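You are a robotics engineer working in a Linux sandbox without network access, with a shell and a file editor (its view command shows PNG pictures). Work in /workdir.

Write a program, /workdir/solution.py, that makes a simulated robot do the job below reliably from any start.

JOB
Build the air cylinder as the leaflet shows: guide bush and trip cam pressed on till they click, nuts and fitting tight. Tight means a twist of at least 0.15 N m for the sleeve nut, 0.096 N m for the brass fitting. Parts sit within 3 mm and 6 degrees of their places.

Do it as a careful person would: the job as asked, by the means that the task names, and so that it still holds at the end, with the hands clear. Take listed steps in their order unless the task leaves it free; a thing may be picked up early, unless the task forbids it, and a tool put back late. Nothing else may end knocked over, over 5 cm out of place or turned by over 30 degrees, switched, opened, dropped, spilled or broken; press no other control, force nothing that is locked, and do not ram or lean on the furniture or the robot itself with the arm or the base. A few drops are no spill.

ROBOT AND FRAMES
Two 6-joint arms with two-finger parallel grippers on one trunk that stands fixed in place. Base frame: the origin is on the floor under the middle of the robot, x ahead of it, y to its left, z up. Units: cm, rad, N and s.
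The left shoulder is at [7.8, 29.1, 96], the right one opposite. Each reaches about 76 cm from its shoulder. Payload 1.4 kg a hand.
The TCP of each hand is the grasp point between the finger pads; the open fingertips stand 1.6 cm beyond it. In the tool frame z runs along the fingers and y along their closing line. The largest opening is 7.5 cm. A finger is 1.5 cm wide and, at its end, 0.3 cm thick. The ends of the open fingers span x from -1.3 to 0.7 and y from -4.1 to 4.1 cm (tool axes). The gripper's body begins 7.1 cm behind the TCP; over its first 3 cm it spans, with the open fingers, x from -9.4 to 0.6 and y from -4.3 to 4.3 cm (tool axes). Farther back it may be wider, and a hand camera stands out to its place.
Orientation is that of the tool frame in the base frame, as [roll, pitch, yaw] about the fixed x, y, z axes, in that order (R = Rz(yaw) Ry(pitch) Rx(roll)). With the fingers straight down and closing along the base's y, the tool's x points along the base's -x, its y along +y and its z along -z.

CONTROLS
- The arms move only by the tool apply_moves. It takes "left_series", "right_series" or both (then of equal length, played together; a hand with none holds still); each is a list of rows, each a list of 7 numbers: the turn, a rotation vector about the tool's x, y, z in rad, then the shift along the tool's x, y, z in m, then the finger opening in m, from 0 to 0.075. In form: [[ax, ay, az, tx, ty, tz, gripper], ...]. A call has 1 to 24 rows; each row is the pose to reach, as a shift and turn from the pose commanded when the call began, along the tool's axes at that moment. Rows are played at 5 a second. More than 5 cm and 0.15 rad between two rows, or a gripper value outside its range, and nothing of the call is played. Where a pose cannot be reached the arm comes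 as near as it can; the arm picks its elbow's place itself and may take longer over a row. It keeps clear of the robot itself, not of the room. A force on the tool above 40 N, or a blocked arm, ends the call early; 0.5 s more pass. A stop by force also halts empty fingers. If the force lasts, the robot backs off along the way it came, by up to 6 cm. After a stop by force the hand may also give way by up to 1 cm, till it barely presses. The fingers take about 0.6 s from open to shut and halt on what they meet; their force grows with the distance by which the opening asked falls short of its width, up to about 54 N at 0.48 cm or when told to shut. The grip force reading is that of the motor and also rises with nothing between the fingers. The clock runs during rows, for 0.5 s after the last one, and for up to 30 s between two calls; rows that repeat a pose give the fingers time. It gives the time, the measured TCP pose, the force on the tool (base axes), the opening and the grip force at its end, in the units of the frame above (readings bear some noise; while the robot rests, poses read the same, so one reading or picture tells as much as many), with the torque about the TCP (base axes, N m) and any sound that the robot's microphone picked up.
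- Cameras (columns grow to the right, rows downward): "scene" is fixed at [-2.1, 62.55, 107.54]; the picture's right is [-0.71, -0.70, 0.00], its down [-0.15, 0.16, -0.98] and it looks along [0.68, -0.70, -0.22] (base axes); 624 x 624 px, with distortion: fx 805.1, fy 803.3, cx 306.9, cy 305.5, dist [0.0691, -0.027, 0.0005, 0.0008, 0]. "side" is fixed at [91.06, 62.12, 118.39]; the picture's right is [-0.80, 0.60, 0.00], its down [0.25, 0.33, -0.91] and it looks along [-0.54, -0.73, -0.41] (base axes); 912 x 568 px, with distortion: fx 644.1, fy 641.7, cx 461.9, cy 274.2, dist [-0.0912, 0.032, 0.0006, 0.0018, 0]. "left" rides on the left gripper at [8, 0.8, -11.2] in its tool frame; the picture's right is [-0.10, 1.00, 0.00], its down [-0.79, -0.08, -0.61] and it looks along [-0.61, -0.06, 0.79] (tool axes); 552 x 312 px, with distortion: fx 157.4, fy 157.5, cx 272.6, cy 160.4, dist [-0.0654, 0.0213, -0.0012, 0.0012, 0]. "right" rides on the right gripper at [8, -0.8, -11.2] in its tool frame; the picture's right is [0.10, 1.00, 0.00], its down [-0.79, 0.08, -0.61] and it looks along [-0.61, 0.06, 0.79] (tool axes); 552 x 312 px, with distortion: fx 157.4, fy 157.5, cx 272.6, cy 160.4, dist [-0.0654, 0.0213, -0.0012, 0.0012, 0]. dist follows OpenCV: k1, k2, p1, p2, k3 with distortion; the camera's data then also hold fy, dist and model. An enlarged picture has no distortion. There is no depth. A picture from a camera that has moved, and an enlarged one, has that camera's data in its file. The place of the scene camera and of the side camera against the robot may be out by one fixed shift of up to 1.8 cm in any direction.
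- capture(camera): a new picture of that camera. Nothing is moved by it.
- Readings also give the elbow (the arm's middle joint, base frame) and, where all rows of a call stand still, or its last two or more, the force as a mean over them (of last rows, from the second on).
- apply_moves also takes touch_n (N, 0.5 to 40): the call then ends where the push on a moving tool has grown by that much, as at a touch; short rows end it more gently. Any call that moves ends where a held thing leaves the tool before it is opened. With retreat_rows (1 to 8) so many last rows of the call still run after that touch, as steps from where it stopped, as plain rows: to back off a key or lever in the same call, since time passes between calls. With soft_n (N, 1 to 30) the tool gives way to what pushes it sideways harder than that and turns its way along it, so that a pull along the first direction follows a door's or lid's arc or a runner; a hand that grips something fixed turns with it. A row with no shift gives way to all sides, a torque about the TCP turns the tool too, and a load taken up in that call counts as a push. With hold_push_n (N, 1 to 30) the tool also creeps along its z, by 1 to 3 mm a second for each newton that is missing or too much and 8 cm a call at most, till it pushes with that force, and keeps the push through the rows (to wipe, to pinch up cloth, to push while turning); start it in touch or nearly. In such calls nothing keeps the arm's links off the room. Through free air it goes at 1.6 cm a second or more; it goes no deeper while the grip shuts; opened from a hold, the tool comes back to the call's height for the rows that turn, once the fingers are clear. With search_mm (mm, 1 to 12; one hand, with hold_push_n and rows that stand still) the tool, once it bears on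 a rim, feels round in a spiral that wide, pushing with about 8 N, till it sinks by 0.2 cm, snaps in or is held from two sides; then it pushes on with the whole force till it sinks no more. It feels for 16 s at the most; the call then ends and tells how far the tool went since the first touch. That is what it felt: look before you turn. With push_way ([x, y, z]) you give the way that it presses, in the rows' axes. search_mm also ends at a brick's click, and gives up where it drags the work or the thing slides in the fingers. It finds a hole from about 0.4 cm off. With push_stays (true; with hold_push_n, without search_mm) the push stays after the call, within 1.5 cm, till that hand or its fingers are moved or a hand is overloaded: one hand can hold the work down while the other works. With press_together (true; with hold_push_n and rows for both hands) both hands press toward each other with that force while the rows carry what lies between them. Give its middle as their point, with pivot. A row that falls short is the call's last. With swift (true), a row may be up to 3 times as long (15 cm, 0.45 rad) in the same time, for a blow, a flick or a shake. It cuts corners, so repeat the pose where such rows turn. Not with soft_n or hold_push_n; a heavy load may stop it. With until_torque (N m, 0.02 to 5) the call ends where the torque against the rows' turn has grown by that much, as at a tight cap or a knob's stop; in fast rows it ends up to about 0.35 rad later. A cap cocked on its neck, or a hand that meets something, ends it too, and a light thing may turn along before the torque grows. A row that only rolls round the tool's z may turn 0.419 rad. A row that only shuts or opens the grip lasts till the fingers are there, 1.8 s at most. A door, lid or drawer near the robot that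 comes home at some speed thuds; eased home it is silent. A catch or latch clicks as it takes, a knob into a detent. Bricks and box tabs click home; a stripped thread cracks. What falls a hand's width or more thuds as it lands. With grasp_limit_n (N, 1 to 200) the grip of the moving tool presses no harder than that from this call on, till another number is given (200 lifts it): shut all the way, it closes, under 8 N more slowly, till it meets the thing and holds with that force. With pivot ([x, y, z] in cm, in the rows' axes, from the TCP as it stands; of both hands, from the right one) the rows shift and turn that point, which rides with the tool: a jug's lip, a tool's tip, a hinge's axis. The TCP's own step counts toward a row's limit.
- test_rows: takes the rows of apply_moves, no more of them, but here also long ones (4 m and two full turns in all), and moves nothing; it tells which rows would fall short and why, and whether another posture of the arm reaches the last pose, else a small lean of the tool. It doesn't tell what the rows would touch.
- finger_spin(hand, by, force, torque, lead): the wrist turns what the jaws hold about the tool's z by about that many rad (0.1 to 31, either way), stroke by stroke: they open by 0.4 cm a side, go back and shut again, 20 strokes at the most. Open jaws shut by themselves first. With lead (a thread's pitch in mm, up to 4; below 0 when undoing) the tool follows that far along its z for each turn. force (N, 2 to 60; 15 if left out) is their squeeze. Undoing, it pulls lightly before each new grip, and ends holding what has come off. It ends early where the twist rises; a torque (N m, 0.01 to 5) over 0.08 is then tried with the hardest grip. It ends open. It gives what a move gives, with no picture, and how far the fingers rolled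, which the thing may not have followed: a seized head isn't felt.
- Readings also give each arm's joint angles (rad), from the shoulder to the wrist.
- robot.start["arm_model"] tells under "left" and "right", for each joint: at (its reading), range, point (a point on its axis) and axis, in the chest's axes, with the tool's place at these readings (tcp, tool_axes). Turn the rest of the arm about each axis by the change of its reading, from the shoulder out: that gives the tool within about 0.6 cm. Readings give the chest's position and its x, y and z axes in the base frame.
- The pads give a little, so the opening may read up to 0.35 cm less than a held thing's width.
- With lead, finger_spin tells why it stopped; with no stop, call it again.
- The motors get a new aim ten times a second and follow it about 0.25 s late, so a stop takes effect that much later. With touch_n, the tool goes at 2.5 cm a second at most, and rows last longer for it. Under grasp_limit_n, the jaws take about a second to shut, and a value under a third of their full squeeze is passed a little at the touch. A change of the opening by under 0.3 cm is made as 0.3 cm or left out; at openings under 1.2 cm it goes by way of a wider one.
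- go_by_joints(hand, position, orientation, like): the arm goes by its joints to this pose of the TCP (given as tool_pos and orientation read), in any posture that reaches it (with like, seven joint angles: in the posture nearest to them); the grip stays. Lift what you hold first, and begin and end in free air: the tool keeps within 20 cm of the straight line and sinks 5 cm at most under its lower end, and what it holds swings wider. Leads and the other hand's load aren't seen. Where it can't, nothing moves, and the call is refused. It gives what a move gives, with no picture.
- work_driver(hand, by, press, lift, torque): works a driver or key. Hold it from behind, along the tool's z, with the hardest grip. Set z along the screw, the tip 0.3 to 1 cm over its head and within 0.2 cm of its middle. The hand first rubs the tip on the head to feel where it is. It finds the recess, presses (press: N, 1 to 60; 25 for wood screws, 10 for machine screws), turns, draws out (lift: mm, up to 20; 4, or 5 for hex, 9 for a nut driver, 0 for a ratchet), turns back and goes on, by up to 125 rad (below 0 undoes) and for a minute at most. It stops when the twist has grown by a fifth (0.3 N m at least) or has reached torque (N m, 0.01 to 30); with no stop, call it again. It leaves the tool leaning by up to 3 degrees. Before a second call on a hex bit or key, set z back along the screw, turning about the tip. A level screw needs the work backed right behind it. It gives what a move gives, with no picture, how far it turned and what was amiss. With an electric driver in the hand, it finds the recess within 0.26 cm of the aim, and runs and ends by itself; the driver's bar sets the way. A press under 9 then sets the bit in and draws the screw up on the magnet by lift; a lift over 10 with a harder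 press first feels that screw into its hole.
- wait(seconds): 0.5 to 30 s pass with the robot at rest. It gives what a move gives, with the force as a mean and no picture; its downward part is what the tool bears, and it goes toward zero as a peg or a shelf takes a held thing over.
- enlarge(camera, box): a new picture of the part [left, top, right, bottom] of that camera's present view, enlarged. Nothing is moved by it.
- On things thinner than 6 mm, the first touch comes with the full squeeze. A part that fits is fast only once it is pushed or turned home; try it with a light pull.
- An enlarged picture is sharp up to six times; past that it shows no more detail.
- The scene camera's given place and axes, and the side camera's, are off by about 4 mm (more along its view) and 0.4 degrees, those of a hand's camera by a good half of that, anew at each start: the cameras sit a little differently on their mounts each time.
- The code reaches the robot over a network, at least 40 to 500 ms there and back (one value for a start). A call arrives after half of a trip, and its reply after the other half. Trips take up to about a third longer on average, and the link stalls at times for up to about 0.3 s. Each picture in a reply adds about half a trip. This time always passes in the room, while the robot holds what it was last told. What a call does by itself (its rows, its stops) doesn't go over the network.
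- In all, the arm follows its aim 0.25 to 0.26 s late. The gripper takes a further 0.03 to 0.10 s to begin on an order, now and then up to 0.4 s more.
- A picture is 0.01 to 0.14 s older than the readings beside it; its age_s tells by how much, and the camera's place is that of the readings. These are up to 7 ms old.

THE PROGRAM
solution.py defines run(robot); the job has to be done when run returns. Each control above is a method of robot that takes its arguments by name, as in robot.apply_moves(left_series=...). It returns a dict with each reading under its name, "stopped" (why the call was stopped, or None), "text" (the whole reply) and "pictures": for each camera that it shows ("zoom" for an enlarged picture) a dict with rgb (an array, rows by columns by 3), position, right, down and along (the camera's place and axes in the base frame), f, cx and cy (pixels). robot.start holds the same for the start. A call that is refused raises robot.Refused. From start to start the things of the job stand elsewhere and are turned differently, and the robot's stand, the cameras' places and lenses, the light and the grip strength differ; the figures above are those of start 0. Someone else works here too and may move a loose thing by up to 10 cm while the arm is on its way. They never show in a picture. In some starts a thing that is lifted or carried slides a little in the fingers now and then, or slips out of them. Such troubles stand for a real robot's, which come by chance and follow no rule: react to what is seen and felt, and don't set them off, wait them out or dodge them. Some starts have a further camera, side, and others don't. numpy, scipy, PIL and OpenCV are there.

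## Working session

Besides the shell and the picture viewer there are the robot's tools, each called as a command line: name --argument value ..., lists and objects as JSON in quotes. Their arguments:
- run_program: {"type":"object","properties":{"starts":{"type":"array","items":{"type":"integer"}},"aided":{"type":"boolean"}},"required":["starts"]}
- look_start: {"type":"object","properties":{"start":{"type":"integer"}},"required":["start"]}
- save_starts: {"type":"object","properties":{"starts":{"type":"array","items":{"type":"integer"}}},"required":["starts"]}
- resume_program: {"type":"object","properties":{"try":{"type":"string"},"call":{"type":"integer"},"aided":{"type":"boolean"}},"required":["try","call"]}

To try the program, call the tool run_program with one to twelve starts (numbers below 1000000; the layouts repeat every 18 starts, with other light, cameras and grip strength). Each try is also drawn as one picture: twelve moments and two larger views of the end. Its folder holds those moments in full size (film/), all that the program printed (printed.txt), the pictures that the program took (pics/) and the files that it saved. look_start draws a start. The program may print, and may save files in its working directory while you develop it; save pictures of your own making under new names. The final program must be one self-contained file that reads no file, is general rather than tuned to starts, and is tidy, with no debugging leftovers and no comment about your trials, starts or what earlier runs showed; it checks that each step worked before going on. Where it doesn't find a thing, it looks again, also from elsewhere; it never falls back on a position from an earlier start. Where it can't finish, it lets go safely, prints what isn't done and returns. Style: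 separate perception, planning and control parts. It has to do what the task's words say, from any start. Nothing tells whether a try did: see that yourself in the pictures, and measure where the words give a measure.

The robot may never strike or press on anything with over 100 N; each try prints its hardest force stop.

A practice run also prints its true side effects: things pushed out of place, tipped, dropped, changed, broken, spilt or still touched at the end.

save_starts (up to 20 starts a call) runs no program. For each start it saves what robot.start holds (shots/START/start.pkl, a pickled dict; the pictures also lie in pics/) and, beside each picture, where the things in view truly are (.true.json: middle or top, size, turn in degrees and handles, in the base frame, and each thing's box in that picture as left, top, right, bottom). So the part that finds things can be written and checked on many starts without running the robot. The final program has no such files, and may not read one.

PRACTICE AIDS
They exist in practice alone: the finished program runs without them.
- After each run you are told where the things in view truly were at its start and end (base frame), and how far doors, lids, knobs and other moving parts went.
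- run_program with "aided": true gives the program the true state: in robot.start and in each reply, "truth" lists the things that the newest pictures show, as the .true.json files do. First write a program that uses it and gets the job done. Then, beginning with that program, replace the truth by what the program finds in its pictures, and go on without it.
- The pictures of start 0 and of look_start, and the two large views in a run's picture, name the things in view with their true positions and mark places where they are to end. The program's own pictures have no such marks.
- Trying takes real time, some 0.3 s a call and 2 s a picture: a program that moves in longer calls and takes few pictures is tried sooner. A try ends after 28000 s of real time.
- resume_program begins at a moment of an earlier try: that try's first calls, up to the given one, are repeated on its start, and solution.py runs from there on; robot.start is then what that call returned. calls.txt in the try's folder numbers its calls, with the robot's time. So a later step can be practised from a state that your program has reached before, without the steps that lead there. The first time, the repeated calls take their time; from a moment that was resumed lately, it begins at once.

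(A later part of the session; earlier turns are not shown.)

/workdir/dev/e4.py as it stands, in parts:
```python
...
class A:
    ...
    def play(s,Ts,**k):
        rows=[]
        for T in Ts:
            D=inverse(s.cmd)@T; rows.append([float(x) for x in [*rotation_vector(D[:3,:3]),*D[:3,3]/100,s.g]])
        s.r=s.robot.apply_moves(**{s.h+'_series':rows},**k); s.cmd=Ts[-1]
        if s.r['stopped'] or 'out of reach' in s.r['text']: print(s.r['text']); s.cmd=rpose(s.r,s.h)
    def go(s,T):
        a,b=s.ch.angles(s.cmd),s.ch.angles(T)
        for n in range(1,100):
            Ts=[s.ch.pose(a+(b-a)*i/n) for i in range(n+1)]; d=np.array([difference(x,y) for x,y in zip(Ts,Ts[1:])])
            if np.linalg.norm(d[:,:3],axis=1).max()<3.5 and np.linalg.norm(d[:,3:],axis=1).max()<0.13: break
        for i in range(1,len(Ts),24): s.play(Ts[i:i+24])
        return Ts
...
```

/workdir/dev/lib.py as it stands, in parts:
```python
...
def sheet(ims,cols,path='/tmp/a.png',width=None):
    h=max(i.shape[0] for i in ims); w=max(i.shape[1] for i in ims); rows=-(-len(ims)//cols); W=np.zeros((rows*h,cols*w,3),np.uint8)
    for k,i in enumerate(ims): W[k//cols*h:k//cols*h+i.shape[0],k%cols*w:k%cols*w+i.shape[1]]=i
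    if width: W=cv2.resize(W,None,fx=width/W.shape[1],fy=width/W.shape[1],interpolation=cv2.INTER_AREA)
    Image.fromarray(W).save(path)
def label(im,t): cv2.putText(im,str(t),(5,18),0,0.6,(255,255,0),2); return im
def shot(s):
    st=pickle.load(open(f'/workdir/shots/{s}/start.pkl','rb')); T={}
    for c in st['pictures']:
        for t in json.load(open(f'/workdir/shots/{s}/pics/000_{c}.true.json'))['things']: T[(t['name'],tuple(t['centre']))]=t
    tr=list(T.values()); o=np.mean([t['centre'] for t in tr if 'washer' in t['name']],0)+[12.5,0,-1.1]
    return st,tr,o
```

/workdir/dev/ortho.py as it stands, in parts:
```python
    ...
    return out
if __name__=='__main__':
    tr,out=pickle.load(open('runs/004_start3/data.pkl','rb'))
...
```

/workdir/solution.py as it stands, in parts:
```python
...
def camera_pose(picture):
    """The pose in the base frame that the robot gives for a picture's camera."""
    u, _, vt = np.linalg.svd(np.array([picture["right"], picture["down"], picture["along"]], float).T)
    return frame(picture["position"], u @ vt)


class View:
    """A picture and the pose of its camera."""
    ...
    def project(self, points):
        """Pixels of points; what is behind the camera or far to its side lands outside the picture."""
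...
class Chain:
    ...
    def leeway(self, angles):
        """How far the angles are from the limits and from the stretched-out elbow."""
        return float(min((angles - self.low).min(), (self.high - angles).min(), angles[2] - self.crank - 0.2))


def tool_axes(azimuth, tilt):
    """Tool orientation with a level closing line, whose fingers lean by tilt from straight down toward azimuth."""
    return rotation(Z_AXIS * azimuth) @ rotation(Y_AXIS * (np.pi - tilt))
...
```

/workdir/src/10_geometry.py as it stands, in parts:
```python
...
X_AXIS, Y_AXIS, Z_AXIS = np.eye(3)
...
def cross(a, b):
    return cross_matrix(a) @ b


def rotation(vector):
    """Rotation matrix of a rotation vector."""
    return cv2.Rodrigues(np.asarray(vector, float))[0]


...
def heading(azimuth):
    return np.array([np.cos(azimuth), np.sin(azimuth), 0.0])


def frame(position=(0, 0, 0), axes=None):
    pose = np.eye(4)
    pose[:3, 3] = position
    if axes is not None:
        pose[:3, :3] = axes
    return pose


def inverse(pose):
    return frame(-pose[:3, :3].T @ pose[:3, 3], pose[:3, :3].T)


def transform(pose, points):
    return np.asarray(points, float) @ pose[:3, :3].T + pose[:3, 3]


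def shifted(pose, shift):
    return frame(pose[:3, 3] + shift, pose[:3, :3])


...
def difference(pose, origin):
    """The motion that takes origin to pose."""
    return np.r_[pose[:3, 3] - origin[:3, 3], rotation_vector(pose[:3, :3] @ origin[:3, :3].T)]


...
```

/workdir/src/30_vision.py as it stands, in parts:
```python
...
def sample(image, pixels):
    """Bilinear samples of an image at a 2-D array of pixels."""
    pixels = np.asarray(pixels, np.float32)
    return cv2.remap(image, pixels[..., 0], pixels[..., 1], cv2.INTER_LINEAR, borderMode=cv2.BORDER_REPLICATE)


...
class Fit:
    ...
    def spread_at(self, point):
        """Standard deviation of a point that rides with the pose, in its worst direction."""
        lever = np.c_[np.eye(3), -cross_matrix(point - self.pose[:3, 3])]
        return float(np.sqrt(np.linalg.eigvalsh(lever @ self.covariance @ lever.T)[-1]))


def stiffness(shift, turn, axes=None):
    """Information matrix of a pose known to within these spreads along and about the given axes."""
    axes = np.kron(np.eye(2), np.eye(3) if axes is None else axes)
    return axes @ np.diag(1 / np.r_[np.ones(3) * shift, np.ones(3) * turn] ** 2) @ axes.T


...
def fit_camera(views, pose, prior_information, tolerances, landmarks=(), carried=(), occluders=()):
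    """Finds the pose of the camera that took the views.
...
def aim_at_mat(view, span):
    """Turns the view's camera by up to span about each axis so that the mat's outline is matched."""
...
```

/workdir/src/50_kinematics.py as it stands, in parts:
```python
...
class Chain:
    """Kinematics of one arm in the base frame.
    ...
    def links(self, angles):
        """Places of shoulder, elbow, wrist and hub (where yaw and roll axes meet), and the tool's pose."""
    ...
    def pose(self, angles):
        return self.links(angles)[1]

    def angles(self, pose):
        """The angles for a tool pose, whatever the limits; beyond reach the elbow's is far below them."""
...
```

```bash
cd /workdir; cat > /tmp/t1.py <<'E'
exec(open('/workdir/dev/lib.py').read())
from scipy.optimize import least_squares
D=pickle.load(open('dev/armdata.pkl','rb'))
o,L=D[9]; print(L[0].keys() if hasattr(L[0],'keys') else L[0]); 
print({k:(v if np.size(v)<20 else type(v)) for k,v in L[0].items()})
E
python /tmp/t1.py; ls runs; python -c "
import pickle
d=pickle.load(open('/workdir/shots/9/start.pkl','rb')); print(d['arm_model']['left']); print({k:v for k,v in d.items() if k not in('pictures','arm_model','text')}); print({k:v for k,v in d['pictures']['left'].items() if k!='rgb'})"
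```

```text
dict_keys(['h', 'cmd', 'r', 'r2', 'T', 'Tr', 'share', 'cam', 'mount', 'sp'])
{'h': 'left', 'cmd': array([[-0.899,  0.372,  0.229, 44.36 ],
       [ 0.361,  0.928, -0.092, 14.613],
       [-0.247,  0.   , -0.969, 94.377],
       [ 0.   ,  0.   ,  0.   ,  1.   ]]), 'r': {'stopped': None, 'text': "time_s: 9.8\nleft_tool_pos: [44.36, 14.74, 94.26]\nleft_orientation: [-3.142, 0.248, 2.758]\nleft_wrist_force: [-3.2, 0.1, -0.4]\nleft_torque: [0.01, 0.03, 0.01]\nleft_grip_width: 7.49\nleft_gripper_force: 0.1\nleft_joint angles: [0.379, 0.49, 0.0, 1.346, 1.058, 1.571, -0.005]\nleft_elbow: [19.4, 24.69, 119.29]\nright_tool_pos: [21.84, -45.13, 101.97]\nright_orientation: [-3.134, 0.099, 2.541]\nright_wrist_force: [-0.1, -0.9, 0.3]\nright_torque: [-0.02, 0.0, -0.03]\nright_grip_width: 7.49\nright_gripper_force: 0.0\nright_joint angles: [-0.742, -0.115, 0.0, 1.765, 1.395, 1.562, -0.14]\nright_elbow: [5.19, -29.29, 122.2]\nleft joints allow a turn about the tool's z of: [2.094, -2.094]\nchest position: [-0.01, 0.01, 96.03]\nchest axes: [[1.0, 0.0, 0.0], [0.0, 1.0, 0.0], [0.0, 0.0, 1.0]]", 'time_s': 9.8, 'left_tool_pos': [44.36, 14.74, 94.26], 'left_orientation': [-3.142, 0.248, 2.758], 'left_wrist_force': [-3.2, 0.1, -0.4], 'left_torque': [0.01, 0.03, 0.01], 'left_grip_width': 7.49, 'left_gripper_force': 0.1, 'left_joint angles': [0.379, 0.49, 0.0, 1.346, 1.058, 1.571, -0.005], 'left_elbow': [19.4, 24.69, 119.29], 'right_tool_pos': [21.84, -45.13, 101.97], 'right_orientation': [-3.134, 0.099, 2.541], 'right_wrist_force': [-0.1, -0.9, 0.3], 'right_torque': [-0.02, 0.0, -0.03], 'right_grip_width': 7.49, 'right_gripper_force': 0.0, 'right_joint angles': [-0.742, -0.115, 0.0, 1.765, 1.395, 1.562, -0.14], 'right_elbow': [5.19, -29.29, 122.2], "left joints allow a turn about the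 tool's z of": [2.094, -2.094], 'chest position': [-0.01, 0.01, 96.03], 'chest axes': [[1.0, 0.0, 0.0], [0.0, 1.0, 0.0], [0.0, 0.0, 1.0]], 'pictures': {}}, 'r2': {'stopped': None, 'text': 'time_s: 12.2\nleft_tool_pos: [44.36, 14.71, 94.28]\nleft_orientation: [-3.142, 0.248, 2.758]\nleft_wrist_force: [-2.3, 0.5, 0.3]\nleft_mean force: [-1.47, 0.83, -0.69]\nleft_torque: [0.0, 0.01, 0.02]\nleft_grip_width: 7.49\nleft_gripper_force: 0.2\nleft_joint angles: [0.379, 0.49, 0.0, 1.344, 1.059, 1.569, -0.005]\nleft_elbow: [19.4, 24.59, 119.31]\nright_tool_pos: [21.84, -45.12, 101.97]\nright_orientation: [-3.136, 0.099, 2.541]\nright_wrist_force: [1.0, -0.6, 0.0]\nright_mean force: [0.56, -0.42, 0.31]\nright_torque: [0.01, 0.02, 0.02]\nright_grip_width: 7.49\nright_gripper_force: 0.1\nright_joint angles: [-0.74, -0.115, 0.0, 1.765, 1.395, 1.562, -0.14]\nright_elbow: [5.19, -29.29, 122.2]\nchest position: [-0.01, 0.01, 96.03]\nchest axes: [[1.0, 0.0, 0.0], [0.0, 1.0, 0.0], [0.0, 0.0, 1.0]]', 'time_s': 12.2, 'left_tool_pos': [44.36, 14.71, 94.28], 'left_orientation': [-3.142, 0.248, 2.758], 'left_wrist_force': [-2.3, 0.5, 0.3], 'left_mean force': [-1.47, 0.83, -0.69], 'left_torque': [0.0, 0.01, 0.02], 'left_grip_width': 7.49, 'left_gripper_force': 0.2, 'left_joint angles': [0.379, 0.49, 0.0, 1.344, 1.059, 1.569, -0.005], 'left_elbow': [19.4, 24.59, 119.31], 'right_tool_pos': [21.84, -45.12, 101.97], 'right_orientation': [-3.136, 0.099, 2.541], 'right_wrist_force': [1.0, -0.6, 0.0], 'right_mean force': [0.56, -0.42, 0.31], 'right_torque': [0.01, 0.02, 0.02], 'right_grip_width': 7.49, 'right_gripper_force': 0.1, 'right_joint angles': [-0.74, -0.115, 0.0, 1.765, 1.395, 1.562, -0.14], 'right_elbow': [5.19, -29.29, 122.2], 'chest position': [-0.01, 0.01, 96.03], 'chest axes': [[1.0, 0.0,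 0.0], [0.0, 1.0, 0.0], [0.0, 0.0, 1.0]], 'pictures': {}}, 'T': array([[-0.874,  0.381,  0.303, 44.376],
       [ 0.375,  0.923, -0.079, 13.957],
       [-0.31 ,  0.045, -0.95 , 94.741],
       [ 0.   ,  0.   ,  0.   ,  1.   ]]), 'Tr': array([[-0.899,  0.374,  0.228, 44.36 ],
       [ 0.363,  0.927, -0.091, 14.74 ],
       [-0.245,  0.   , -0.969, 94.26 ],
       [ 0.   ,  0.   ,  0.   ,  1.   ]]), 'share': 0.6742020968929856, 'cam': array([[  0.464,   0.475,   0.748, -14.862],
       [  0.883,  -0.318,  -0.347,  22.476],
       [  0.073,   0.821,  -0.566,  28.088],
       [  0.   ,   0.   ,   0.   ,   1.   ]]), 'mount': array([[ -0.097,  -0.788,  -0.608,   8.031],
       [  0.995,  -0.076,  -0.061,   0.674],
       [  0.002,  -0.611,   0.792, -11.163],
       [  0.   ,   0.   ,   0.   ,   1.   ]]), 'sp': 0.07723296955407849}
001_start0
003_start0
004_start10
004_start11
004_start13
004_start14
004_start16
004_start3
004_start4
004_start5
004_start7
004_start9
005_start0
005_start11
005_start13
006_start10
006_start11
006_start9
{'at': [0.50405, 0.20944, 0.0, 1.61373, 1.32366, 1.57586, 0.50283], 'range': [[-2.58309, 3.01942], [-1.53589, 2.05949], [0.0, 0.0], [0.03491, 3.05433], [-1.53589, 1.53589], [0.03491, 3.10669], [-2.05949, 2.05949]], 'point': [[6.0, 30.0, -4.09], [7.75, 29.03, 0.0], [7.75, 29.03, 0.0], [12.56, 26.38, 25.82], [34.64, 14.2, 25.51], [38.07, 12.31, 18.09], [34.6, 14.24, 14.58]], 'axis': [[0.0, 0.0, -1.0], [0.483, 0.8756, 0.0], [0.0, 0.0, 0.0], [0.483, 0.8756, 0.0], [0.483, 0.8756, 0.0], [0.8756, -0.483, -0.0054], [0.0023, -0.0071, 1.0]], 'slides': [False, False, False, False, False, False, False], 'tcp': [30.17, 14.34, 1.49], 'tool_axes': [[-1.0, 0.0012, 0.0023], [0.0012, 1.0, 0.0071], [-0.0023, 0.0071, -1.0]]}
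{'stopped': None, 'time_s': 0.0, 'left_tool_pos': [30.17, 14.34, 97.48], 'left_orientation': [3.135, -0.002, -3.141], 'left_wrist_force': [0.0, 0.1, -0.2], 'left_torque': [0.02, 0.01, -0.01], 'left_grip_width': 7.49, 'left_gripper_force': 0.0, 'left_joint angles': [0.504, 0.209, 0.0, 1.614, 1.323, 1.576, 0.503], 'left_elbow': [12.49, 26.4, 121.8], 'right_tool_pos': [31.64, -10.83, 97.51], 'right_orientation': [3.135, 0.004, -3.138], 'right_wrist_force': [-0.1, -0.4, 0.1], 'right_torque': [-0.04, 0.02, 0.0], 'right_grip_width': 7.49, 'right_gripper_force': 0.1, 'right_joint angles': [0.565, 0.318, 0.0, 1.477, 1.342, 1.567, 0.562], 'right_elbow': [14.61, -24.5, 121.09], 'chest position': [-0.01, 0.01, 96.03], 'chest axes': [[1.0, 0.0004, 0.0], [-0.0004, 1.0, 0.0], [0.0, 0.0, 1.0]]}
{'position': array([ 22.14,  15.01, 108.65]), 'right': array([0.0972, 0.9952, 0.0065]), 'down': array([ 0.7889, -0.081 ,  0.6091]), 'along': array([ 0.6067, -0.0541, -0.7931]), 'f': 157.4, 'cx': 272.6, 'cy': 160.4, 'fy': 157.5, 'dist': array([-0.0654,  0.0213, -0.0012,  0.0012,  0.    ]), 'model': 'radial', 'age_s': 0.02}
```

```bash
cd /workdir; cat > /tmp/t1.py <<'E'
exec(open('/workdir/dev/lib.py').read())
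from scipy.optimize import least_squares
D=pickle.load(open('dev/armdata.pkl','rb'))
def feats(ch,q):
    P,T=ch.links(q); rad=heading(q[0]); lat=cross(Z_AXIS,rad)
    com=transform(T,[-3.5,0,-12])
    ms=[((P[0]+P[1])/2,1.2),((P[1]+P[2])/2,0.9),(P[2],0.4),(P[3],0.35),(com,0.7)]
    tq=lambda j,ax,l: sum(m*cross(p-j,-Z_AXIS)@ax for p,m in l)/10
    pitch=q[1]+q[2]+q[3]; yawax=np.cos(pitch)*rad-np.sin(pitch)*Z_AXIS
    return np.array([0,tq(P[0],lat,ms),tq(P[1],lat,ms[1:]),tq(P[2],lat,ms[3:]),tq(P[3],yawax,ms[4:]),tq(P[3],T[:3,2],ms[4:])])
for s in D:
    o,L=D[s]; st=shot(s)[0]
    for h in('left','right'):
        ch=Chain(st['arm_model'][h],np.array(st['chest position'])); M=[l for l in L if l['h']==h and l['share']>0.5]
        Q=[ch.angles(l['Tr']) for l in M]; F=[feats(ch,q) for q in Q]
        dirs=[np.sign(ch.angles(l['cmd'])-q) for l,q in zip(M,Q)]
        mv=[np.zeros(6)]+[np.sign(b-a) for a,b in zip(Q,Q[1:])]
        for name,mask in (('tool',(0,1,0,0,0,0)),('off+tool',(1,1,0,0,0,0)),('off+tool+base',(1,1,1,0,0,0)),('+comp',(1,1,1,1,0,0)),('+backlash',(1,1,1,1,1,0)),('+gain',(1,1,1,1,1,1))):
            sig=np.concatenate([np.full(6,.04)*mask[0],np.array([.5,.5,.5,.05,.05,.05])*mask[1],np.array([.3,.3,.3,.01,.01,.01])*mask[2],np.array([0,.005,.005,.03,.05,.05])*mask[3],np.full(6,.01)*mask[4],np.full(6,.02)*mask[5]])
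            def res(z):
                x=z*sig; r=[]
                for l,q,f,m in zip(M,Q,F,mv):
                    T=frame(x[12:15],rotation(x[15:18]))@shifted(ch.pose(q+x[:6]+x[18:24]*f+x[24:30]*m+x[30:36]*(q-np.mean(Q,0))),-o)@frame(x[6:9],rotation(x[9:12]))
                    r.append(difference(shifted(l['T'],-o),T)/[.05,.05,.05,.003,.003,.003])
                return np.r_[np.ravel(r),z]
            f=least_squares(res,np.zeros(36),loss='soft_l1'); r=f.fun[:-36].reshape(-1,6)*[.05,.05,.05,.003*57.3,.003*57.3,.003*57.3]
            print(s,h,len(M),name.ljust(14),np.median(abs(r),0)*1.48)
            if name in('+backlash',): print((f.x*sig).reshape(6,6))
E
python /tmp/t1.py
```

```text
9 left 22 tool           [0.322 0.438 0.211 0.481 0.256 0.214]
9 left 22 off+tool       [0.128 0.246 0.208 0.43  0.203 0.149]
9 left 22 off+tool+base  [0.057 0.055 0.045 0.14  0.154 0.15 ]
9 left 22 +comp          [0.059 0.061 0.039 0.09  0.117 0.113]
9 left 22 +backlash      [0.059 0.053 0.032 0.075 0.111 0.107]
[[-0.016 -0.002 -0.021 -0.071 -0.038  0.003]
 [ 0.009 -0.09  -0.046  0.002  0.007  0.008]
 [-1.113  0.071  0.348  0.004 -0.009  0.008]
 [ 0.     0.001  0.004  0.001 -0.003  0.   ]
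 [-0.001 -0.    -0.    -0.    -0.002 -0.001]
 [ 0.     0.     0.     0.     0.     0.   ]]
9 left 22 +gain          [0.044 0.047 0.032 0.083 0.147 0.123]
9 right 21 tool           [0.264 0.679 0.354 0.707 1.047 0.273]
9 right 21 off+tool       [0.106 0.544 0.305 0.425 0.16  0.268]
9 right 21 off+tool+base  [0.039 0.048 0.047 0.118 0.222 0.227]
9 right 21 +comp          [0.028 0.069 0.029 0.096 0.167 0.194]
9 right 21 +backlash      [0.039 0.065 0.026 0.096 0.185 0.115]
[[-0.01   0.005 -0.013  0.093 -0.01  -0.001]
 [ 0.19  -0.04  -0.013 -0.     0.003  0.001]
 [ 1.993  0.045  0.01  -0.003 -0.017  0.007]
 [ 0.     0.001  0.001  0.01  -0.002 -0.   ]
 [-0.001 -0.    -0.    -0.001 -0.001 -0.002]
 [ 0.     0.     0.     0.     0.     0.   ]]
9 right 21 +gain          [0.036 0.066 0.031 0.091 0.223 0.086]
10 left 15 tool           [0.09  0.113 0.099 0.172 0.338 0.209]
10 left 15 off+tool       [0.121 0.076 0.082 0.259 0.232 0.166]
10 left 15 off+tool+base  [0.091 0.08  0.02  0.096 0.132 0.168]
10 left 15 +comp          [0.095 0.081 0.021 0.081 0.085 0.146]
10 left 15 +backlash      [0.105 0.073 0.026 0.037 0.075 0.128]
[[-0.001  0.001 -0.002  0.006 -0.024 -0.024]
 [-0.119 -0.237  0.021  0.003  0.001 -0.026]
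 [ 0.085 -0.019  0.059  0.004 -0.01  -0.002]
 [-0.     0.    -0.001  0.009  0.038  0.   ]
 [-0.    -0.    -0.    -0.001 -0.001 -0.   ]
 [ 0.     0.     0.     0.     0.     0.   ]]
10 left 15 +gain          [0.105 0.069 0.024 0.055 0.083 0.135]
10 right 8 tool           [0.328 0.304 0.327 0.486 0.072 0.153]
10 right 8 off+tool       [0.105 0.086 0.268 0.44  0.202 0.124]
10 right 8 off+tool+base  [0.035 0.024 0.028 0.127 0.066 0.03 ]
10 right 8 +comp          [0.029 0.025 0.025 0.103 0.098 0.029]
10 right 8 +backlash      [0.023 0.022 0.025 0.149 0.096 0.033]
[[-0.012  0.004  0.008  0.069 -0.01   0.033]
 [-0.095  0.151 -0.163 -0.008  0.004  0.045]
 [ 1.15  -0.022 -0.022 -0.001 -0.015  0.019]
 [-0.     0.001 -0.002  0.003  0.02  -0.   ]
 [ 0.    -0.001  0.002  0.001 -0.     0.001]
 [ 0.     0.     0.     0.     0.     0.   ]]
10 right 8 +gain          [0.017 0.017 0.021 0.183 0.102 0.034]
11 left 22 tool           [0.164 0.266 0.221 0.539 0.463 0.289]
11 left 22 off+tool       [0.077 0.279 0.232 0.258 0.242 0.253]
11 left 22 off+tool+base  [0.059 0.063 0.038 0.133 0.135 0.146]
11 left 22 +comp          [0.073 0.048 0.034 0.084 0.122 0.117]
11 left 22 +backlash      [0.073 0.053 0.025 0.071 0.121 0.12 ]
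[[ 0.006  0.001  0.01  -0.047  0.01  -0.016]
 [-0.085 -0.216 -0.266 -0.003 -0.001 -0.015]
 [-0.965  0.231  0.182  0.004 -0.012  0.001]
 [-0.     0.001 -0.003  0.007  0.025 -0.   ]
 [-0.    -0.001 -0.001 -0.    -0.001 -0.001]
 [ 0.     0.     0.     0.     0.     0.   ]]
11 left 22 +gain          [0.066 0.059 0.021 0.068 0.117 0.083]
11 right 20 tool           [0.095 0.323 0.191 0.726 0.31  0.223]
11 right 20 off+tool       [0.068 0.157 0.105 0.206 0.105 0.184]
11 right 20 off+tool+base  [0.087 0.094 0.042 0.078 0.166 0.126]
11 right 20 +comp          [0.081 0.093 0.044 0.095 0.189 0.122]
11 right 20 +backlash      [0.066 0.075 0.037 0.131 0.176 0.136]
[[-0.024  0.003 -0.01   0.049 -0.058 -0.02 ]
 [ 0.189 -0.049 -0.072  0.005  0.004 -0.031]
 [ 0.904  0.01   0.005 -0.004 -0.014  0.009]
 [ 0.     0.001  0.     0.005  0.004  0.   ]
 [-0.    -0.001  0.001 -0.    -0.001 -0.001]
 [ 0.     0.     0.     0.     0.     0.   ]]
11 right 20 +gain          [0.068 0.077 0.031 0.132 0.182 0.121]
```

```bash
cd /workdir
cat > dev/e5.py <<'E'
exec(open('/workdir/dev/e4.py').read().split('def run')[0]) if False else None
E
python - <<'E'
src=open('/workdir/dev/e4.py').read().split('def run')[0]
src+='''
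def run(robot):
    o=np.mean([t['centre'] for t in robot.start['truth'] if 'washer' in t['name']],0)+[12.5,0,-1.1]
    out=[]; arms={h:A(robot,h) for h in('left','right')}
    for h,a in arms.items():
        a.park=frame([22,45 if h=='left' else -45,102],tool_axes(0.6 if h=='left' else -0.6,0.1)); a.go(a.park)
    a=arms['left']; h='left'; sp=robot.start['pictures']['side']; V=View(sp,camera_pose(sp))
    p=o+[-6,8,22]; az0=np.arctan2(*(V.eye-p)[1::-1]); print(V.eye,az0)
    def zoom(cam,V,X,k):
        u=V.project(X); s=V.size/k/2; u=np.clip(u,s,V.size-s)
        return robot.enlarge(camera=cam,box=[int(v) for v in (*(u-s),*(u+s))])['pictures']['zoom']
    for az,tilt,g in [(0,.2,.075),(np.pi/2,.2,.075),(-np.pi/2,.2,.075),(-np.pi/2,.2,0),(np.pi,0.0,.03),(0,1.2,.075),(0,1.2,0.02),(0.8,.3,.075),(-0.8,.3,0.02),(-2.2,.1,.075),(2.2,.1,.075)]:
        T=frame(p,tool_axes(az0+az,tilt)); q=a.ch.angles(T)
        if a.ch.leeway(q)<0.02: print('skip',az,tilt,q); continue
        a.g=g; a.go(T); a.play([T]*3); r=a.r; r.pop('truth',None)
        hp=robot.capture(camera=h)['pictures'][h]; H=View(hp,camera_pose(hp))
        hz=[zoom(h,H,transform(T,[0,s*g*50,0.5]),5) for s in ((-1,1) if g>0.04 else (0,))]+[zoom(h,H,transform(T,[0,0,0.5]),2)]
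        out.append(dict(r=r,hp=hp,hz=hz,sz=[zoom('side',V,transform(T,[-2,0,-9]),2),zoom('side',V,transform(T,[-2,0,-2]),5)],g=g))
    pickle.dump((o,sp,robot.capture(camera='side')['pictures']['side'],out),open('data.pkl','wb'))
'''
open('/workdir/dev/e5.py','w').write(src)
E
cat src/*.py dev/e5.py > solution.py; python - <<'E'
exec(open('/workdir/dev/lib.py').read())
for s in range(18):
    st,tr,o=shot(s); print(s,o,st['pictures']['side']['position']-o,st['pictures']['side']['f'],st['pictures']['scene']['position']-o,st['pictures']['scene']['f'],st['pictures']['left']['f'])
E
```

```text
0 [59.1  1.  74.8] [31.96 61.12 43.59] 644.1 [-61.2   61.55  32.74] 805.1 157.4
1 [39.1 -4.  74.8] [-37.04  77.76  40.8 ] 715.6 [  7.8  -91.56  87.46] 842.1 157.4
2 [54.1  6.  74.8] [-82.73 135.14  64.11] 715.6 [-50.03  71.53  41.49] 842.1 157.4
3 [39.1 -4.  74.8] [-43.22  20.54 129.47] 715.6 [ 31.55 -29.21  78.99] 594.7 157.4
4 [49.1  1.  74.8] [-55.65  64.42  52.66] 715.6 [ 31.14  76.11 106.64] 832.6 157.4
5 [ 39.1 -14.   74.8] [-33.44  79.57  39.78] 715.6 [ 26.56  73.37 103.78] 842.1 157.4
6 [54.1 -4.  74.8] [-47.61 -67.26  42.1 ] 715.6 [-36.32 107.38  78.12] 842.1 157.4
7 [44.1 -9.  74.8] [-30.42  80.91  51.74] 715.2 [27.59 89.82 93.62] 842.1 157.4
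8 [ 49.1 -14.   74.8] [-27.19 -77.44  49.01] 713.3 [ -67.35 -108.06  121.31] 842.1 157.4
9 [49.1 -4.  74.8] [-29.92  76.55  50.02] 704.2 [19.53 44.38 81.17] 541.5 157.4
10 [44.1 -4.  74.8] [-42.31  71.35  48.35] 712.3 [-25.01 -49.63  81.79] 754.5 157.4
11 [54.1 -4.  74.8] [-51.9  -68.98  34.89] 715.6 [25.91 40.9  83.93] 573.0 157.4
12 [54.1  1.  74.8] [-36.69 -74.43  40.79] 715.6 [-44.93  65.06  58.33] 766.4 157.4
13 [ 59.1 -14.   74.8] [ -64.44 -100.14   36.25] 715.6 [-12.25 -59.4   74.06] 591.0 157.4
14 [ 44.1 -14.   74.8] [-13.86  85.13  45.47] 717.7 [ 20.93 -46.42  76.59] 607.0 157.4
15 [44.1  1.  74.8] [  7.41 -74.93  44.55] 686.4 [-42.9  -94.1   79.84] 804.2 157.4
16 [54.1  1.  74.8] [-33.56  73.3   46.84] 715.6 [  0.51 -77.8   66.63] 842.1 157.4
17 [ 44.1 -14.   74.8] [-42.07 -71.89  30.  ] 715.6 [-32.95  69.85  65.17] 602.9 157.4
```

run_program --starts '[0,15]' --aided true

```text
start 0: the program ran to its end; ended at 6 s after 3 calls; force stops 0; side effects: none; picture: runs/007_start0/film.png
truly, at the start (base frame, cm): buffer ring middle [42.3, 17.9, 75.3], turned -109.0 degrees; cylinder barrel middle [51.5, 25.0, 79.0], turned -35.0 degrees; rodded piston middle [71.1, 12.4, 81.0], turned -96.0 degrees; return spring middle [68.8, 2.8, 77.8], turned -57.0 degrees; front cap middle [65.3, 26.4, 76.4], turned 15.0 degrees; nylon washer middle [46.6, 8.8, 75.9], turned -90.0 degrees; nylon washer middle [46.6, 3.6, 75.9], turned -90.0 degrees; nylon washer middle [46.6, -1.6, 75.9], turned -90.0 degrees; nylon washer middle [46.6, -6.8, 75.9], turned -90.0 degrees; guide bush middle [51.8, 18.8, 75.7], turned 175.0 degrees; sleeve nut middle [52.6, -13.0, 75.9], turned -133.0 degrees; sleeve nut middle [41.9, 2.6, 75.9], turned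 -62.0 degrees; sleeve nut middle [67.3, -15.7, 75.9], turned -155.0 degrees; sleeve nut middle [41.8, -21.5, 75.9], turned -164.0 degrees; trip cam middle [35.6, -5.9, 75.2], turned 131.0 degrees; brass fitting middle [39.8, -11.3, 75.7], turned -85.0 degrees
truly, at the end (base frame, cm): buffer ring middle [42.3, 17.9, 75.3], turned -109.0 degrees; cylinder barrel middle [51.5, 25.0, 79.0], turned -35.0 degrees; rodded piston middle [71.1, 12.4, 81.0], turned -96.0 degrees; return spring middle [68.8, 2.8, 77.8], turned -57.0 degrees; front cap middle [65.3, 26.4, 76.4], turned 15.0 degrees; nylon washer middle [46.6, 8.8, 75.9], turned -90.0 degrees; nylon washer middle [46.6, 3.6, 75.9], turned -90.0 degrees; nylon washer middle [46.6, -1.6, 75.9], turned -90.0 degrees; nylon washer middle [46.6, -6.8, 75.9], turned -90.0 degrees; guide bush middle [51.8, 18.8, 75.7], turned 175.0 degrees; sleeve nut middle [52.6, -13.0, 75.9], turned -133.0 degrees; sleeve nut middle [41.9, 2.6, 75.9], turned -62.0 degrees; sleeve nut middle [67.3, -15.7, 75.9], turned -155.0 degrees; sleeve nut middle [41.8, -21.5, 75.9], turned -164.0 degrees; trip cam middle [35.6, -5.9, 75.2], turned 131.0 degrees; brass fitting middle [39.8, -11.3, 75.7], turned -85.0 degrees
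[ 91.06  62.12 118.39] 0.9503331808195995
skip 0 0.2 [-0.40049531  1.09703183 -1.3191118   1.76006675 -0.19511799 -1.34650174]
skip 1.5707963267948966 0.2 [-0.41544445  1.10373479 -1.35592092  1.99348484 -0.04045722 -2.94055039]
skip -1.5707963267948966 0.2 [-0.4235654   1.09634636 -1.28838446  1.60871936  0.03887507  0.19307065]
skip -1.5707963267948966 0.2 [-0.4235654   1.09634636 -1.28838446  1.60871936  0.03887507  0.19307065]
skip 3.141592653589793 0.0 [-5.04464405e-01  1.10078100e+00 -1.25500013e+00  1.80051974e+00
  1.21641679e-16  1.68679507e+00]
skip 0 1.2 [-0.69191741  1.22175706 -1.12562405  1.86115513 -1.1934909  -1.76581468]
skip 0 1.2 [-0.69191741  1.22175706 -1.12562405  1.86115513 -1.1934909  -1.76581468]
skip 0.8 0.3 [-0.43076906  1.11290215 -1.45256445  1.96386168 -0.24460258 -2.2027239 ]
skip -0.8 0.3 [-0.42722209  1.08061463 -1.14125828  1.56710325 -0.16205574 -0.55685258]
skip -2.2 0.1 [-0.45725597  1.11182483 -1.42134731  1.71914405  0.0711462   0.78990684]
skip 2.2 0.1 [-0.44244571  1.08619405 -1.18770299  1.90515672  0.04354446  2.69236865]

start 15: the program ran to its end; ended at 47 s after 57 calls; force stops 0; side effects: none; picture: runs/007_start15/film.png
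truly, at the start (base frame, cm): buffer ring middle [28.1, -13.5, 75.3], turned -145.0 degrees; cylinder barrel middle [24.3, 19.9, 79.0], turned 134.0 degrees; rodded piston middle [54.2, 12.0, 81.0], turned 86.0 degrees; return spring middle [35.1, 26.6, 77.8], turned -33.0 degrees; front cap middle [34.2, 19.7, 76.4], turned -30.0 degrees; nylon washer middle [31.6, 8.8, 75.9], turned -90.0 degrees; nylon washer middle [31.6, 3.6, 75.9], turned -90.0 degrees; nylon washer middle [31.6, -1.6, 75.9], turned -90.0 degrees; nylon washer middle [31.6, -6.8, 75.9], turned -90.0 degrees; guide bush middle [43.8, 31.4, 74.9], turned 68.0 degrees; sleeve nut middle [49.8, -22.4, 75.9], turned 29.0 degrees; sleeve nut middle [51.3, -6.0, 75.9], turned 101.0 degrees; sleeve nut middle [25.4, -2.7, 75.9], turned 23.0 degrees; sleeve nut middle [26.6, -21.6, 75.9], turned -178.0 degrees; trip cam middle [32.9, -21.3, 76.0], turned -111.0 degrees; brass fitting middle [25.0, 8.7, 75.7], turned 42.0 degrees
truly, at the end (base frame, cm): buffer ring middle [28.1, -13.5, 75.3], turned -145.0 degrees; cylinder barrel middle [24.3, 19.9, 79.0], turned 134.0 degrees; rodded piston middle [54.2, 12.0, 81.0], turned 86.0 degrees; return spring middle [35.1, 26.6, 77.8], turned -33.0 degrees; front cap middle [34.2, 19.7, 76.4], turned -30.0 degrees; nylon washer middle [31.6, 8.8, 75.9], turned -90.0 degrees; nylon washer middle [31.6, 3.6, 75.9], turned -90.0 degrees; nylon washer middle [31.6, -1.6, 75.9], turned -90.0 degrees; nylon washer middle [31.6, -6.8, 75.9], turned -90.0 degrees; guide bush middle [43.8, 31.4, 74.9], turned 68.0 degrees; sleeve nut middle [49.8, -22.4, 75.9], turned 29.0 degrees; sleeve nut middle [51.3, -6.0, 75.9], turned 101.0 degrees; sleeve nut middle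 [25.4, -2.7, 75.9], turned 23.0 degrees; sleeve nut middle [26.6, -21.6, 75.9], turned -178.0 degrees; trip cam middle [32.9, -21.3, 76.0], turned -111.0 degrees; brass fitting middle [25.0, 8.7, 75.7], turned 42.0 degrees
[ 51.51 -73.93 119.35] -1.4104813658188289
skip -1.5707963267948966 0.2 [-0.59776359  0.45197642  1.29678876  1.53897752  0.13701895  2.39356027]
skip -1.5707963267948966 0.2 [-0.59776359  0.45197642  1.29678876  1.53897752  0.13701895  2.39356027]
skip 3.141592653589793 0.0 [-4.87860949e-01  3.20811848e-01  1.49814584e+00  1.32263496e+00
 -9.76271759e-17 -2.21897224e+00]
skip -2.2 0.1 [-0.58800658  0.35502035  1.43935873  1.44650963  0.01186412  3.02306431]
```

```bash
cd /workdir; cat > /tmp/t2.py <<'E'
exec(open('/workdir/dev/lib.py').read())
o,sp,sp2,out=pickle.load(open('runs/007_start15/data.pkl','rb'))
print(len(out),[ (d['g'],d['r']['left_grip_width']) for d in out], out[0]['sz'][0]['rgb'].shape)
g=lambda im:(255*(im/255.)**0.55).astype(np.uint8)
sheet([label(g(d['sz'][0]['rgb'][:,150:-150].copy()),i) for i,d in enumerate(out)],4,width=2000)
E
python /tmp/t2.py
```

```text
7 [(0.075, 7.5), (0.075, 7.5), (0.075, 7.5), (0.02, 1.97), (0.075, 7.5), (0.02, 1.99), (0.075, 7.5)] (572, 912, 3)
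```

View /tmp/a.png

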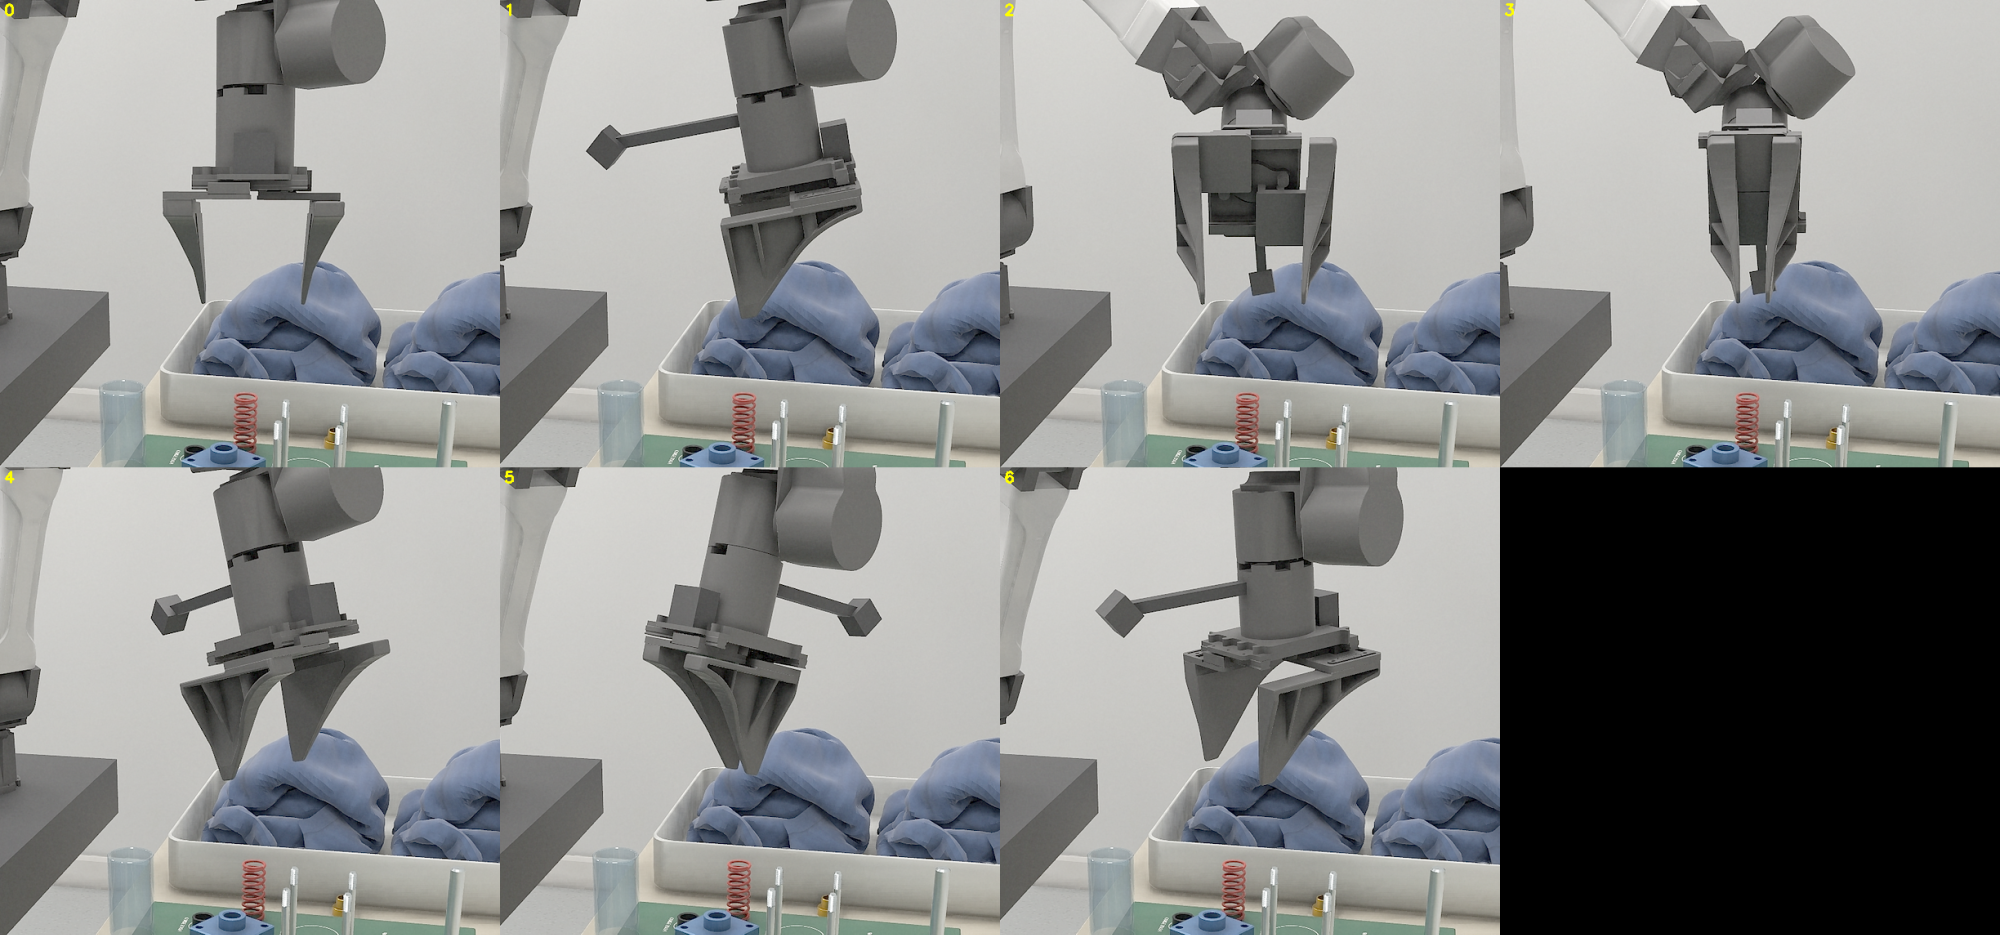

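```bash
cd /workdir; cat > /tmp/t2.py <<'E'
exec(open('/workdir/dev/lib.py').read())
o,sp,sp2,out=pickle.load(open('runs/007_start15/data.pkl','rb'))
def rpose(r,h): return frame(r[h+'_tool_pos'],Rotation.from_euler('xyz',r[h+'_orientation']).as_matrix())
S=View(sp2,shifted(camera_pose(sp2),-o)); f=fit_camera([S],S.pose,stiffness(1.5,0.01),(2.5,1.5,.8,.4,.2,.1)); print(f.share,f.pose[:3,3]-camera_pose(sp2)[:3,3]+o)
res=[]
for d in out:
    Tr=rpose(d['r'],'left'); C=camera_pose(d['hp']); mount=inverse(Tr)@C
    H=View(d['hp'],shifted(C,-o)); aim_at_mat(H,0.1); g=fit_camera([H],H.pose,stiffness(1.5,0.05),(2,1.5,1,.6,.4,.2,.1,.1))
    T=g.pose@inverse(mount); print(round(g.share,2),difference(T,shifted(Tr,-o)),g.spread_at(T[:3,3]))
    res.append(dict(T=T,Tr=shifted(Tr,-o),mount=mount,share=g.share,**d))
pickle.dump((S.pose,res,o),open('dev/grip.pkl','wb'))
E
python /tmp/t2.py
```

```text
0.6691588521125814 [-0.492 -0.134 -0.274]
0.55 [ 0.037  0.49   0.326  0.01  -0.011 -0.018] 0.09175753115836137
0.59 [-0.321 -0.119  0.246  0.015  0.003 -0.022] 0.0977390977207321
0.53 [-0.286  0.807  0.023  0.015 -0.023  0.   ] 0.17182076033664745
0.55 [-0.167  0.672 -0.362  0.007 -0.021 -0.001] 0.16353807360831268
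0.6 [-0.198  0.402  0.255  0.017 -0.003 -0.017] 0.10405032400774447
0.59 [ 0.507  0.382  0.265  0.004 -0.011 -0.02 ] 0.0629746308758311
0.55 [-0.266 -0.359  0.288  0.013  0.    -0.022] 0.09184787414619262
```

```bash
cd /workdir; cat > /tmp/t3.py <<'E'
exec(open('/workdir/dev/lib.py').read())
Sp,res,o=pickle.load(open('dev/grip.pkl','rb'))
def rect(d,zi,org,u,v,ur,vr,sc):
    V=View(d['sz'][zi],Sp); us=np.arange(ur[0],ur[1],1/sc); vs=np.arange(vr[0],vr[1],1/sc)
    X=np.array(org)+us[None,:,None]*np.array(u)+vs[:,None,None]*np.array(v); im=sample(V.rgb,V.project(transform(d['T'],X))); im=(255*(im/255.)**0.55).astype(np.uint8).copy()
    ov=im.copy()
    for a in range(int(np.ceil(ur[0])),int(ur[1])+1):
        x=int(round((a-ur[0])*sc)); cv2.line(ov,(x,0),(x,5000),(255,0,0) if a==0 else (0,200,255),1); cv2.putText(im,str(a),(x+2,12),0,0.4,(255,0,0),1)
    for a in range(int(np.ceil(vr[0])),int(vr[1])+1):
        y=int(round((a-vr[0])*sc)); cv2.line(ov,(0,y),(5000,y),(255,0,0) if a==0 else (0,200,255),1); cv2.putText(im,str(a),(2,y-2),0,0.4,(255,0,0),1)
    print('eye in tool',transform(inverse(d['T']),Sp[:3,3]))
    return cv2.addWeighted(im,0.7,ov,0.3,0)
if __name__=='__main__':
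  sheet([rect(res[1],0,(0,0,0),(1,0,0),(0,0,1),(-13,11),(-22,3),38),rect(res[0],0,(-4.4,0,0),(0,1,0),(0,0,1),(-12,12),(-22,3),38)],2)
E
python /tmp/t3.py
```

```text
eye in tool [ -6.625 -83.761 -21.863]
eye in tool [-87.215   0.581  -5.496]
```

View /tmp/a.png

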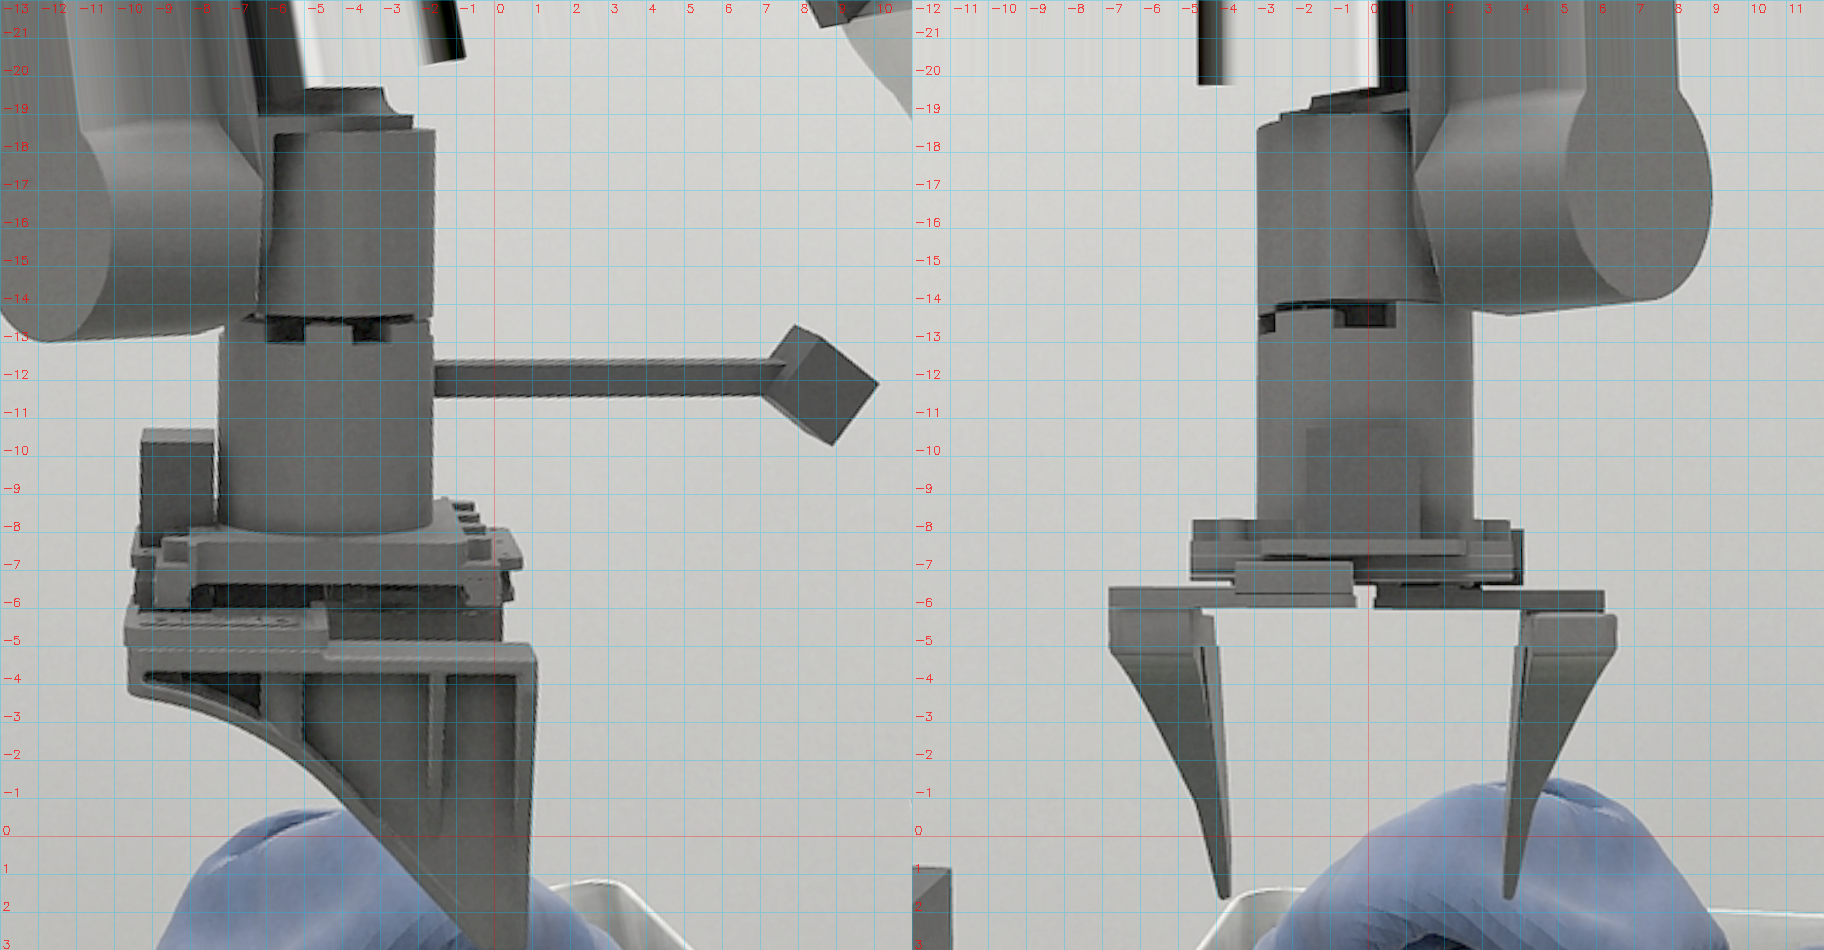

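```bash
cd /workdir; cat > /tmp/t4.py <<'E'
exec(open('/tmp/t3.py').read().split("if __name__")[0])
a=rect(res[1],1,(0,-3.9,0),(1,0,0),(0,0,1),(-8,3),(-6,3),70); b=rect(res[0],1,(-0.3,0,0),(0,1,0),(0,0,1),(-7,7),(-6,3),70)
g=lambda im:(255*(im/255.)**0.55).astype(np.uint8)
row=np.hstack([a,b]); 
hz=[g(res[0]['hp']['rgb'])]+[g(p['rgb']) for p in res[0]['hz']]+[g(p['rgb']) for p in res[5]['hz']]
sheet(hz,3,'/tmp/b.png'); B=np.array(Image.open('/tmp/b.png')); sheet([row,B],1)
E
python /tmp/t4.py
```

```text
eye in tool [ -6.625 -83.761 -21.863]
eye in tool [-87.215   0.581  -5.496]
```

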